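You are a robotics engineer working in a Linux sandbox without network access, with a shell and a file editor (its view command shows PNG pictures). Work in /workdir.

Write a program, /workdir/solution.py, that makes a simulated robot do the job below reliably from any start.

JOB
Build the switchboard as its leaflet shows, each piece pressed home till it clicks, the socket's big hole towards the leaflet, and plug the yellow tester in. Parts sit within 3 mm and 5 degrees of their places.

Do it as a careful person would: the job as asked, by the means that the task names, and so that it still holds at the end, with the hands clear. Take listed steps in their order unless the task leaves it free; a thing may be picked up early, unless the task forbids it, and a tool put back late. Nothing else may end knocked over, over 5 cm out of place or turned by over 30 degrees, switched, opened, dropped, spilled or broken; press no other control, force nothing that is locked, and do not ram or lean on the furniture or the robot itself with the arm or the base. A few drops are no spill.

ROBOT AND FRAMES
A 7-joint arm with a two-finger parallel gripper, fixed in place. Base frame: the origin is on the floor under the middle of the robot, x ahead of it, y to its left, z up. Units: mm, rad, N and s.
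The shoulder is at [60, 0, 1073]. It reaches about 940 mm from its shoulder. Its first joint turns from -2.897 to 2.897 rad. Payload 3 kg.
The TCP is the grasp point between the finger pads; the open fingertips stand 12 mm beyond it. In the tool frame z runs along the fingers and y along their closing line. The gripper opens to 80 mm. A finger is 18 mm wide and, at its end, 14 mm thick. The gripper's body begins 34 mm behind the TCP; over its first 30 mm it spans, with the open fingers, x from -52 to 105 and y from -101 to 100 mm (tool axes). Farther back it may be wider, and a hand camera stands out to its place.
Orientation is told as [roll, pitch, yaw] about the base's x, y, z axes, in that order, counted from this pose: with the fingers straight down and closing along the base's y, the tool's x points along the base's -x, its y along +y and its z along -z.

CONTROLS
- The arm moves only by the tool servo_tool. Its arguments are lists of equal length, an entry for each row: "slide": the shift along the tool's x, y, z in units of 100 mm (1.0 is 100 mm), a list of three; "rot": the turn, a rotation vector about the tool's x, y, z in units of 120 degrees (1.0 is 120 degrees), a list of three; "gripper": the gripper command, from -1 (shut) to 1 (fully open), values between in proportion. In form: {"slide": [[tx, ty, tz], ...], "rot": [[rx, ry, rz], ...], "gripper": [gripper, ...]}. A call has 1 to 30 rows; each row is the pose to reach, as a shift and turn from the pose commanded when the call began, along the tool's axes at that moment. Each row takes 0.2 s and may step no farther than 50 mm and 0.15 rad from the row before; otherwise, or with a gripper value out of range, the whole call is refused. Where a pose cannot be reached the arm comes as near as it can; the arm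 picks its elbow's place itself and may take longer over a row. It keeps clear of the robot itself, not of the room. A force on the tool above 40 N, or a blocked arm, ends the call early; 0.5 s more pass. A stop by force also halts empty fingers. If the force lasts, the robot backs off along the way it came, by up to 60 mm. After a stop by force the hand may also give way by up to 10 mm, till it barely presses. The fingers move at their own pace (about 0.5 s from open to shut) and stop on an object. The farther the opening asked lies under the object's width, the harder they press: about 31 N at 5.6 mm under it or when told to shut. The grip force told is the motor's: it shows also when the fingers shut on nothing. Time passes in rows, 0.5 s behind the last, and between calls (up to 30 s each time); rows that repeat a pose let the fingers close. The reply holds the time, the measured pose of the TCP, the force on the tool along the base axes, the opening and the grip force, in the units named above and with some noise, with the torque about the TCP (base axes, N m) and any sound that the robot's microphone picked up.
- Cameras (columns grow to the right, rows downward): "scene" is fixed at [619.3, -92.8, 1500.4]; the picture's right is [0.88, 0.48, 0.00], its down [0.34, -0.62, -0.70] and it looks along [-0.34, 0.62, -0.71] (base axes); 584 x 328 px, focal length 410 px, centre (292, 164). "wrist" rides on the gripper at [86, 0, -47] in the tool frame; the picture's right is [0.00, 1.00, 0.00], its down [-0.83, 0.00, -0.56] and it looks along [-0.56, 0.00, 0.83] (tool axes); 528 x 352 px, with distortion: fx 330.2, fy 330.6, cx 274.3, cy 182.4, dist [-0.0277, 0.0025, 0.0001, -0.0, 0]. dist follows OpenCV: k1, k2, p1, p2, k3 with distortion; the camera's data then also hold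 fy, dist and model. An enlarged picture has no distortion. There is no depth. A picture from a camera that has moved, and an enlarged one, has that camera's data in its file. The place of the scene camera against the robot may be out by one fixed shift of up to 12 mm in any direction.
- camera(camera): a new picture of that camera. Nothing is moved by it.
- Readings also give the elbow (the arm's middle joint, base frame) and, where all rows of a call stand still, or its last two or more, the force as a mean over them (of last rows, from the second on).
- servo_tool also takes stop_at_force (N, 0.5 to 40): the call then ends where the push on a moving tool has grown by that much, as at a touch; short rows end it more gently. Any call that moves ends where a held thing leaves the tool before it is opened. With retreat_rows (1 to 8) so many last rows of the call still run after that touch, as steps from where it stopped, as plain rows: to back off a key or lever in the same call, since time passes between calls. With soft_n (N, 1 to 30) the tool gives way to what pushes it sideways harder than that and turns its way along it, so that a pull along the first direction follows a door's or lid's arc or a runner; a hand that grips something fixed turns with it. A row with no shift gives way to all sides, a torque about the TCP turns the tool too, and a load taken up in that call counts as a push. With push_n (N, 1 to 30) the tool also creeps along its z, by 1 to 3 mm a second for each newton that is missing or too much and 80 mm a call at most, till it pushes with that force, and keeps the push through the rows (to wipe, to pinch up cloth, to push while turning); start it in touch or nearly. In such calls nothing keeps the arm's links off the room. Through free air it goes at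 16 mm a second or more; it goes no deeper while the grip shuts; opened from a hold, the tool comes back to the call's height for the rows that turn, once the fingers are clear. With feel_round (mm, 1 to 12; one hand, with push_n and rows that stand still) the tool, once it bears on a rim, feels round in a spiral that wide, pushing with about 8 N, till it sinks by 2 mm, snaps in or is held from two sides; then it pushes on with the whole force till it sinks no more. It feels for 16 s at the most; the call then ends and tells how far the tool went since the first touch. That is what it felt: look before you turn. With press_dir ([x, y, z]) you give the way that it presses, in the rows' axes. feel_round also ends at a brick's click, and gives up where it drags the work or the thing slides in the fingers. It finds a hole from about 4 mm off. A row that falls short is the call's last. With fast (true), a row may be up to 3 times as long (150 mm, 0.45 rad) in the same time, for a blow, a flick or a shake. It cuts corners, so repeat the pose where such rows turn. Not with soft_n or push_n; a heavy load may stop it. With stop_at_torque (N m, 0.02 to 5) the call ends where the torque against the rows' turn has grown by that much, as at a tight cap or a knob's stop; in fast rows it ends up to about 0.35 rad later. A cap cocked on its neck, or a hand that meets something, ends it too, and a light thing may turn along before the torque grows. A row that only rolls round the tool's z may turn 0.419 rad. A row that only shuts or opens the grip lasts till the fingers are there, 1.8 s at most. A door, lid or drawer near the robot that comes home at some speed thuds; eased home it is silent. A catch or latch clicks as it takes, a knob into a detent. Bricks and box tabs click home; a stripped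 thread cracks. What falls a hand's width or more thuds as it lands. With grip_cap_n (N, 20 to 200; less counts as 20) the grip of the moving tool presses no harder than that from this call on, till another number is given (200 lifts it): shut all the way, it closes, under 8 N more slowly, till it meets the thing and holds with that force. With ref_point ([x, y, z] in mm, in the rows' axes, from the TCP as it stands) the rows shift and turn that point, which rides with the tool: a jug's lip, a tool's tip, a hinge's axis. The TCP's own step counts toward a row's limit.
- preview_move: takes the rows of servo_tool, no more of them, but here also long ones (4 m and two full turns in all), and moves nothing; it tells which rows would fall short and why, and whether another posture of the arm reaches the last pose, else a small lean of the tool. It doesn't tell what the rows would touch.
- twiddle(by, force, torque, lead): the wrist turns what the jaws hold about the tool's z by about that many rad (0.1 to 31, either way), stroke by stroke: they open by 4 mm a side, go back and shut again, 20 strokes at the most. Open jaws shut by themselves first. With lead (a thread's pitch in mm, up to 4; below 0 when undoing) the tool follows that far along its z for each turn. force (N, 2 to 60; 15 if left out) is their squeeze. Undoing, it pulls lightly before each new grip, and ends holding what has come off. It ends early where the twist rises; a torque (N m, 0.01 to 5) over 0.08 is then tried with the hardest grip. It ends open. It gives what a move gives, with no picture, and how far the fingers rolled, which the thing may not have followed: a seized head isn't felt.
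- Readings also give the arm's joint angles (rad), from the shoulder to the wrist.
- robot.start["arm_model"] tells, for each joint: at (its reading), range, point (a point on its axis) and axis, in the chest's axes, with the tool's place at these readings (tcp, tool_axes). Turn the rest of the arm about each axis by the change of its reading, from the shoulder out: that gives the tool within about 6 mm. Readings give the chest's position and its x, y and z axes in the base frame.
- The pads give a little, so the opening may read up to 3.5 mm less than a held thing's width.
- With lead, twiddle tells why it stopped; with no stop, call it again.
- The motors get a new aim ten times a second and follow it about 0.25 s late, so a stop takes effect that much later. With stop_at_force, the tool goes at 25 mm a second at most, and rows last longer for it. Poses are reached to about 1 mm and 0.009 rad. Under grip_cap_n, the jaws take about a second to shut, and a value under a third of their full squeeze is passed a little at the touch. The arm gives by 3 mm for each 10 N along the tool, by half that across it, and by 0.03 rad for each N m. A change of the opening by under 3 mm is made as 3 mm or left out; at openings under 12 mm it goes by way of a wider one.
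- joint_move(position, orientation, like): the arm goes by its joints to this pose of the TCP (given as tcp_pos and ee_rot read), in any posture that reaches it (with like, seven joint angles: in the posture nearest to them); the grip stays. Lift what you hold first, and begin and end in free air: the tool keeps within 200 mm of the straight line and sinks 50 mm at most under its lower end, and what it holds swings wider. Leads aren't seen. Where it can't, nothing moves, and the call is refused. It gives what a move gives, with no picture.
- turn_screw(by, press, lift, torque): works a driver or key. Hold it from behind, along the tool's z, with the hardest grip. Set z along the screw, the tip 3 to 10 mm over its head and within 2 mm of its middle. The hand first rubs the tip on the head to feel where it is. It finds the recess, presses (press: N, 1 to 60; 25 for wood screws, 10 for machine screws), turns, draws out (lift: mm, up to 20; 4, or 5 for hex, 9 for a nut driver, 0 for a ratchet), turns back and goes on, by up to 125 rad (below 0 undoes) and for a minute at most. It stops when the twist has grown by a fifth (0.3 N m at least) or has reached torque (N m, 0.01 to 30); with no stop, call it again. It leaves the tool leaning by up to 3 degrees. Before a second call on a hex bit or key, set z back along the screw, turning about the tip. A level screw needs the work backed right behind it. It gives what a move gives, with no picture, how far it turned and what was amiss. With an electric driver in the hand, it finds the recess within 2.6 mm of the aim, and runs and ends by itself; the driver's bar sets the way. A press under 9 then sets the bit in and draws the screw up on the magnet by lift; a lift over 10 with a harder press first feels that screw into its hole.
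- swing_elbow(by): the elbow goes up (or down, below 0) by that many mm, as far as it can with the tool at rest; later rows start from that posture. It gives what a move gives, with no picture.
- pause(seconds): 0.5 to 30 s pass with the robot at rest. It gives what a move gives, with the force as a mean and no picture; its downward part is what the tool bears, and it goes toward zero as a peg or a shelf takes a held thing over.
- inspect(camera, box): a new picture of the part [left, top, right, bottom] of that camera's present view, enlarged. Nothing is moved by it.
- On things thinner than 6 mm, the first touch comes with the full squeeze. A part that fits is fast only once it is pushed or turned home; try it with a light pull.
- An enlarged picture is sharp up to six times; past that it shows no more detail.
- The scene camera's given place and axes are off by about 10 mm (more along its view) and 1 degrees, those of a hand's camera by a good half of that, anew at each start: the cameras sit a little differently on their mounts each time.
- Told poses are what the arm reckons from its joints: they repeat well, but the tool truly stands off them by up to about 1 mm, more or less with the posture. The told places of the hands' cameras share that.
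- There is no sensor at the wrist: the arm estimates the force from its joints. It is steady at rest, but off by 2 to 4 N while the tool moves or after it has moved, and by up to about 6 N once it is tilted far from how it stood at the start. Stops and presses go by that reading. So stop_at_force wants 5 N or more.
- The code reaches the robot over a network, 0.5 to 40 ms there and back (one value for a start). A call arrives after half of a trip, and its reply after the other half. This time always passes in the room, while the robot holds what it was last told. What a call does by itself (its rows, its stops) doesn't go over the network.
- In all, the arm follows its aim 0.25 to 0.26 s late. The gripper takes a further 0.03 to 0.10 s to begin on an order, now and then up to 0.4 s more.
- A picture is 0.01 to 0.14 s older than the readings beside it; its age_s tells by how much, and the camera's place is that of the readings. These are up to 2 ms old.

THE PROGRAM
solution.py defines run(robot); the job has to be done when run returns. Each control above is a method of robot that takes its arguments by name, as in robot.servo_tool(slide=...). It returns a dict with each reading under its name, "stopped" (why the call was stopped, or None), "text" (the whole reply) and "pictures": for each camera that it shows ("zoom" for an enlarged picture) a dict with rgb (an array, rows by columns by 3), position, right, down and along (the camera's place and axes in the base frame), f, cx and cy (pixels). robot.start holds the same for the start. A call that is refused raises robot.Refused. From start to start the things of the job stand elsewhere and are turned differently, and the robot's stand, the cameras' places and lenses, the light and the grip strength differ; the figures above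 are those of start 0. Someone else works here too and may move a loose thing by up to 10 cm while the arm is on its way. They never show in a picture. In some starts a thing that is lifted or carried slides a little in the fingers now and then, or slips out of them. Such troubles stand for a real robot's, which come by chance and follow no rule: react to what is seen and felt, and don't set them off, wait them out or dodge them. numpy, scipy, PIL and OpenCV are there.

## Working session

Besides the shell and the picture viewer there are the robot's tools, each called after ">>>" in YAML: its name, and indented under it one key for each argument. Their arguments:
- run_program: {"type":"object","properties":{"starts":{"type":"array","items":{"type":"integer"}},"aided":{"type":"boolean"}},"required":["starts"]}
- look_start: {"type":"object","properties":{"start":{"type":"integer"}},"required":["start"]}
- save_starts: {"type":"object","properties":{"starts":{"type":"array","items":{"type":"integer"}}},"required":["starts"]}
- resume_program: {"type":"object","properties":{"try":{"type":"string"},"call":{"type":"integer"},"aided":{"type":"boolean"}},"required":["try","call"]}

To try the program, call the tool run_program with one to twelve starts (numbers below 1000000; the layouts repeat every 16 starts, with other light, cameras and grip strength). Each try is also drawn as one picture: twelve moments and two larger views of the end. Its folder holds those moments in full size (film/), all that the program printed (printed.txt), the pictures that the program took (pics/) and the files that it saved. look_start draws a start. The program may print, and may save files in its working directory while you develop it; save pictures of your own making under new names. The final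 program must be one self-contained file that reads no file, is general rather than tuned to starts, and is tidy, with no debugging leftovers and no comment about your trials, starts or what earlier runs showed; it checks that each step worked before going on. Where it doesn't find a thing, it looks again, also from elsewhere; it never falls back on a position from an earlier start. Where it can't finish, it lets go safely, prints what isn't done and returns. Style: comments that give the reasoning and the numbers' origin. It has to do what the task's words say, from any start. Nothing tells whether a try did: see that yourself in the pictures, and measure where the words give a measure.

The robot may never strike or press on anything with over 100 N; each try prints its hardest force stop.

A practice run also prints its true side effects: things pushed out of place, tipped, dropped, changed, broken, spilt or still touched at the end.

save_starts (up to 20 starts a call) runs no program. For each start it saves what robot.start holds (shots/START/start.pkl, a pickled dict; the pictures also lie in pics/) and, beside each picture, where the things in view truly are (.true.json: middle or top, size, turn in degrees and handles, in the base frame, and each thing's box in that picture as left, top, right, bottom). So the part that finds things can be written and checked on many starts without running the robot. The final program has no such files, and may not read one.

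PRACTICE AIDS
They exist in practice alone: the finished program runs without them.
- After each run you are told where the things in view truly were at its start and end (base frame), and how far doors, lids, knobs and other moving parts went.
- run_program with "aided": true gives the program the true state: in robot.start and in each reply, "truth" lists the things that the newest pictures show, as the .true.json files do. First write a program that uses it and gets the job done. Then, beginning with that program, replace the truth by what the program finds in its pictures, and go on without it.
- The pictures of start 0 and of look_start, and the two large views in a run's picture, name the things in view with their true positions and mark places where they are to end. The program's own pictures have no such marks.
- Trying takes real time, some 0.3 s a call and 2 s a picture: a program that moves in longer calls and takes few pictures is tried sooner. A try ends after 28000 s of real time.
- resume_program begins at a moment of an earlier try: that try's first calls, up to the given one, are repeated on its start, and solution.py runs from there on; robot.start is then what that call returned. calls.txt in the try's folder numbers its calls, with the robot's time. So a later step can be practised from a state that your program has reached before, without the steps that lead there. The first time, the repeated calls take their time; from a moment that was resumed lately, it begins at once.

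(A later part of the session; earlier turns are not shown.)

View /tmp/033_start101.png

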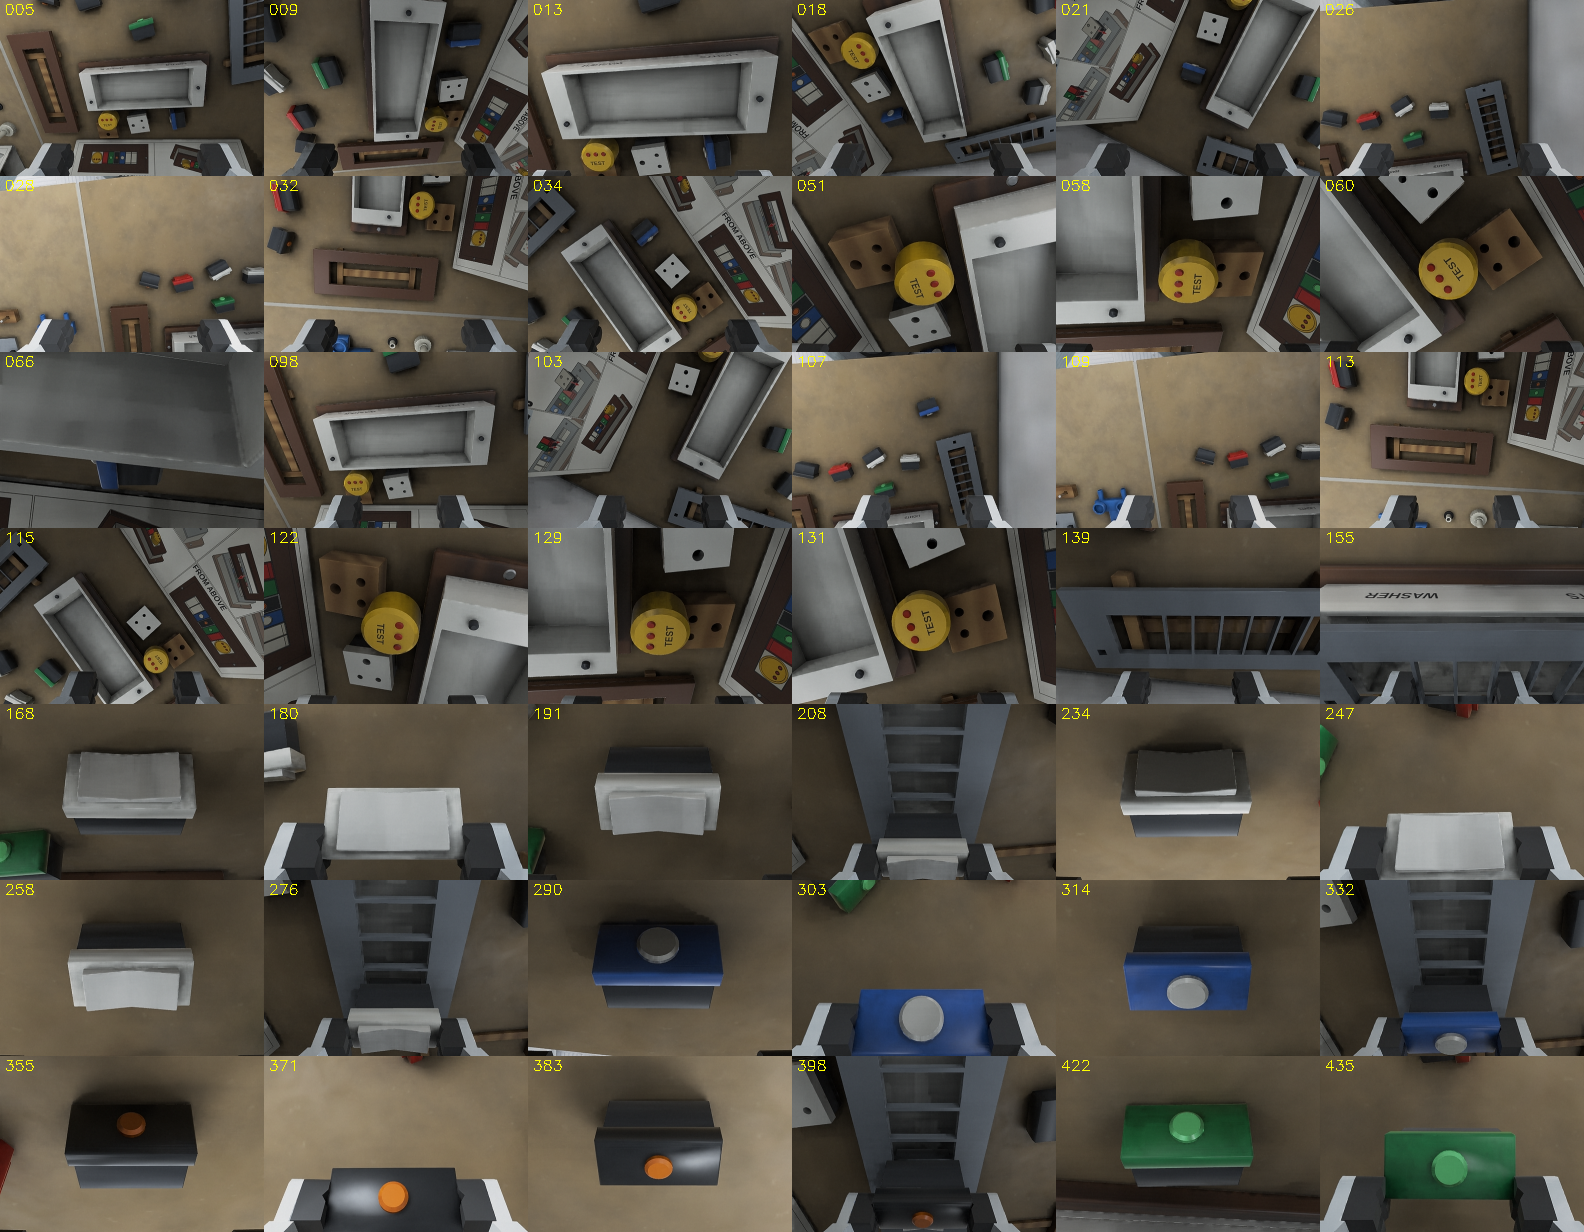

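View /tmp/034_start106.png

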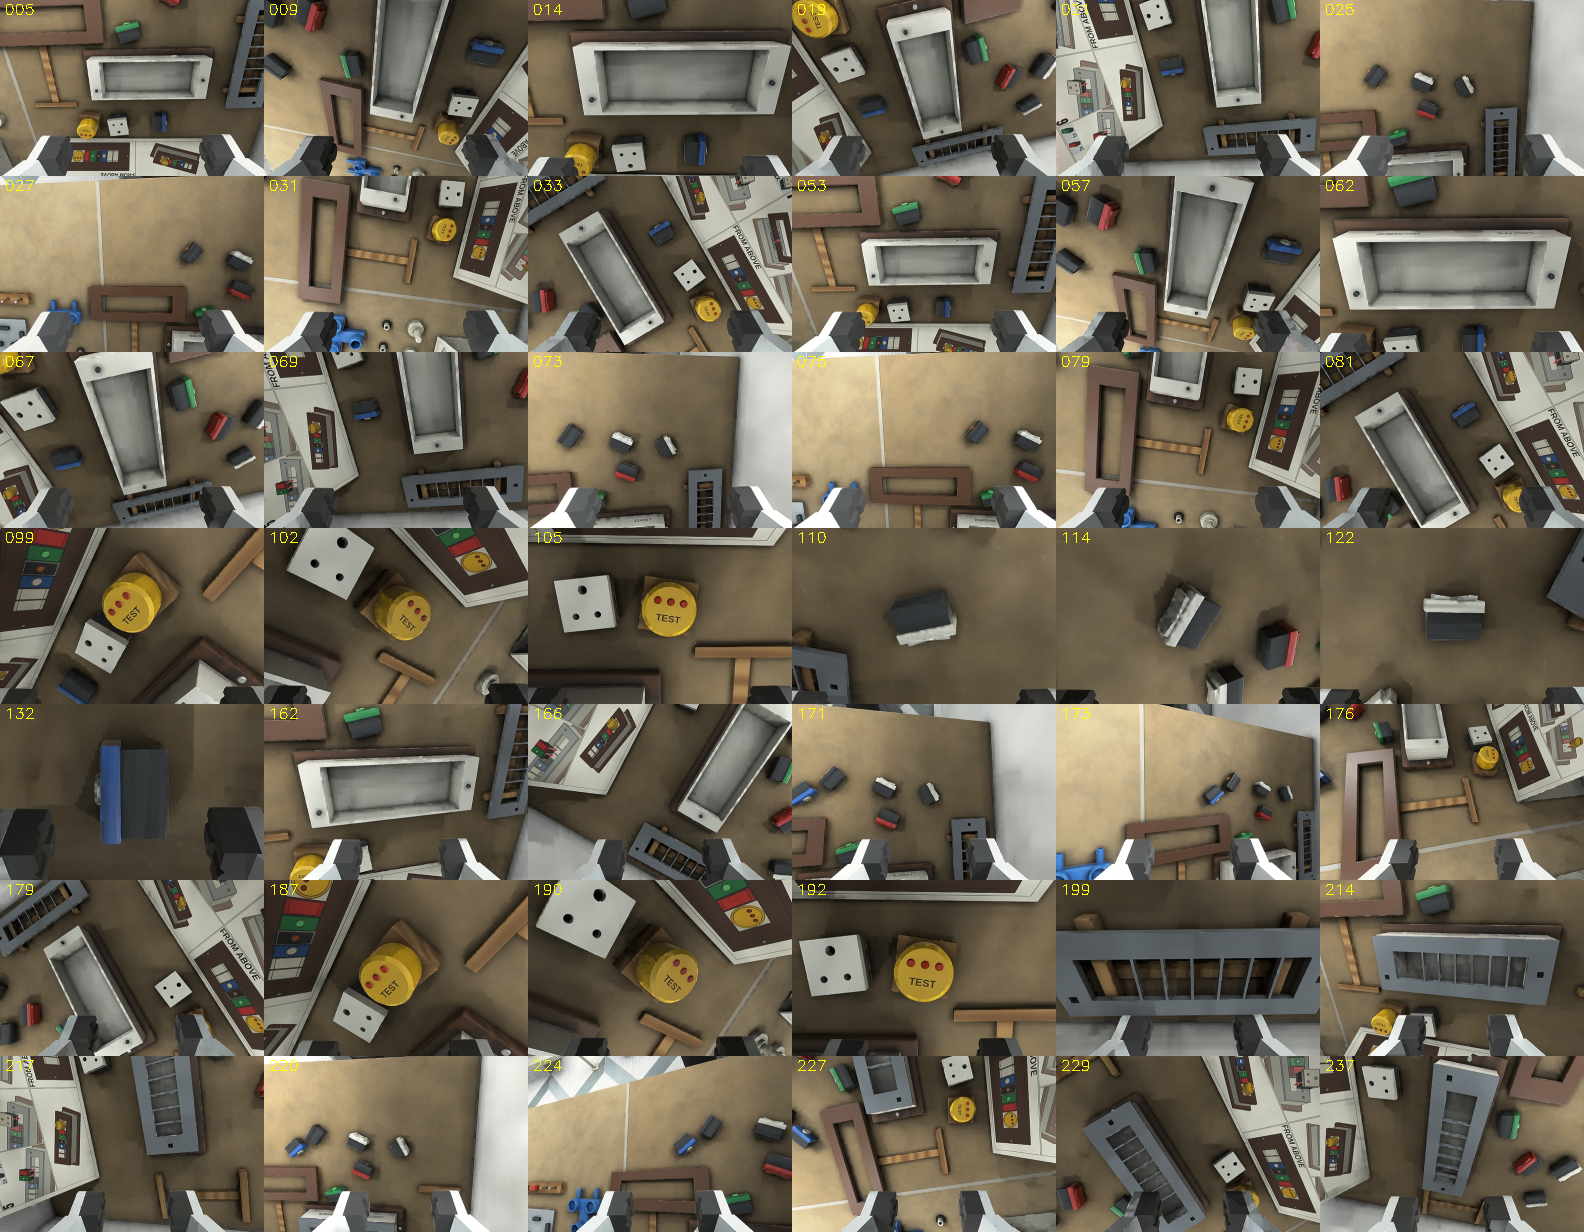

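View /tmp/034_start107.png

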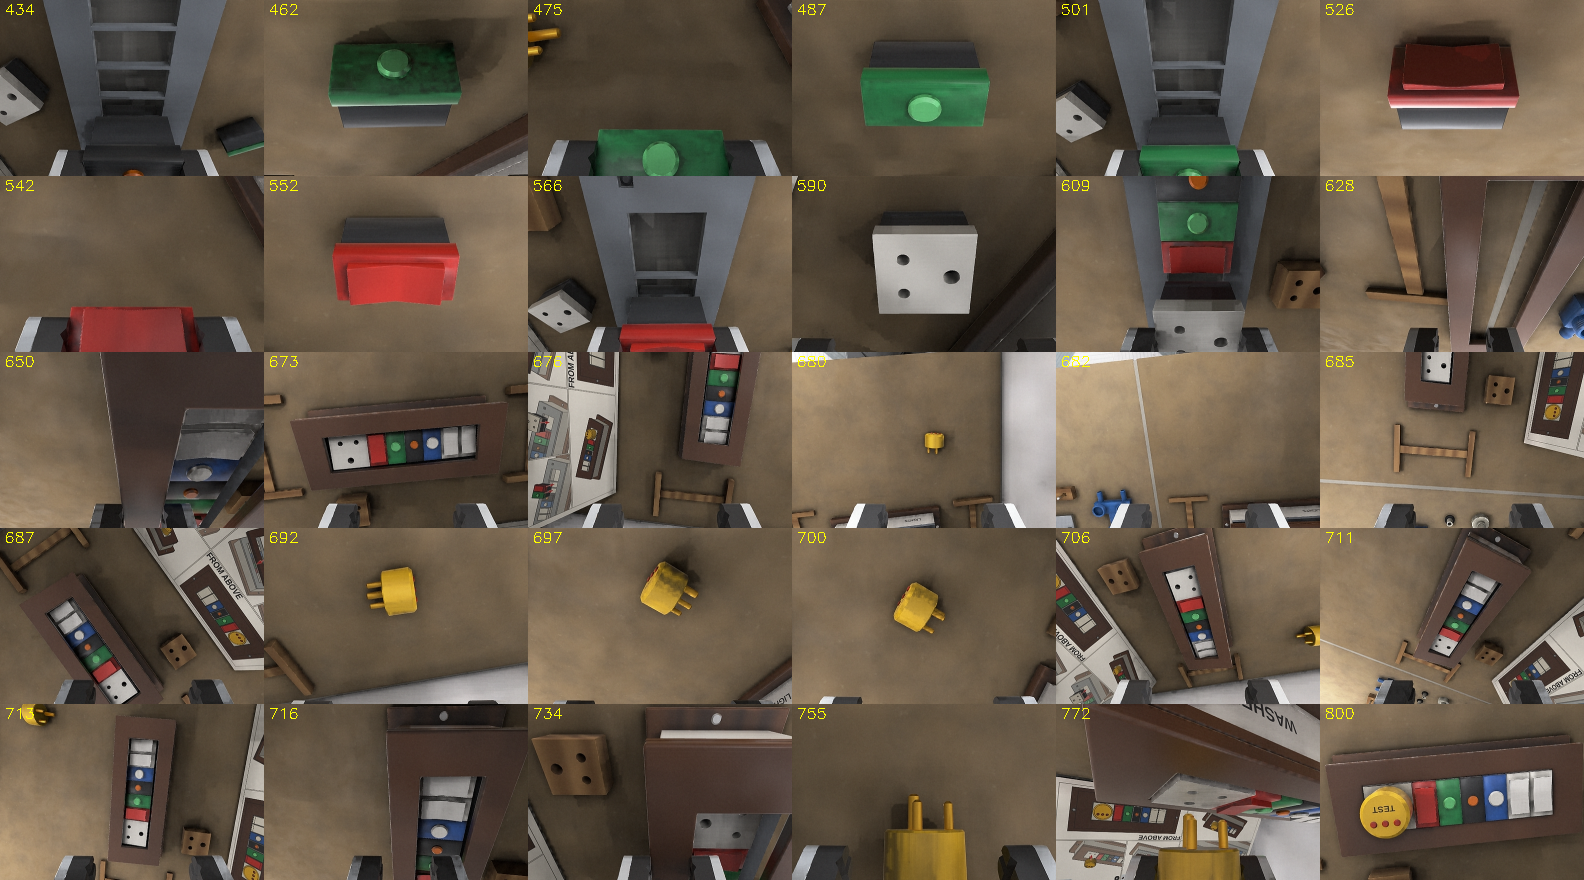

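```bash
cd /workdir && cmp solution.py dev/final_v2.py && echo SAME && python3 -m py_compile solution.py && echo COMPILES && wc -l solution.py && grep -nE "open\(|pickle|np\.load|np\.save|imwrite|imread|truth|\.json|TODO|DEBUG" solution.py | head -20; echo ---; grep -niE "#.*(start [0-9]|trial|earlier run|try [0-9])" solution.py | head
```

```text
SAME
COMPILES
2496 solution.py
---
```

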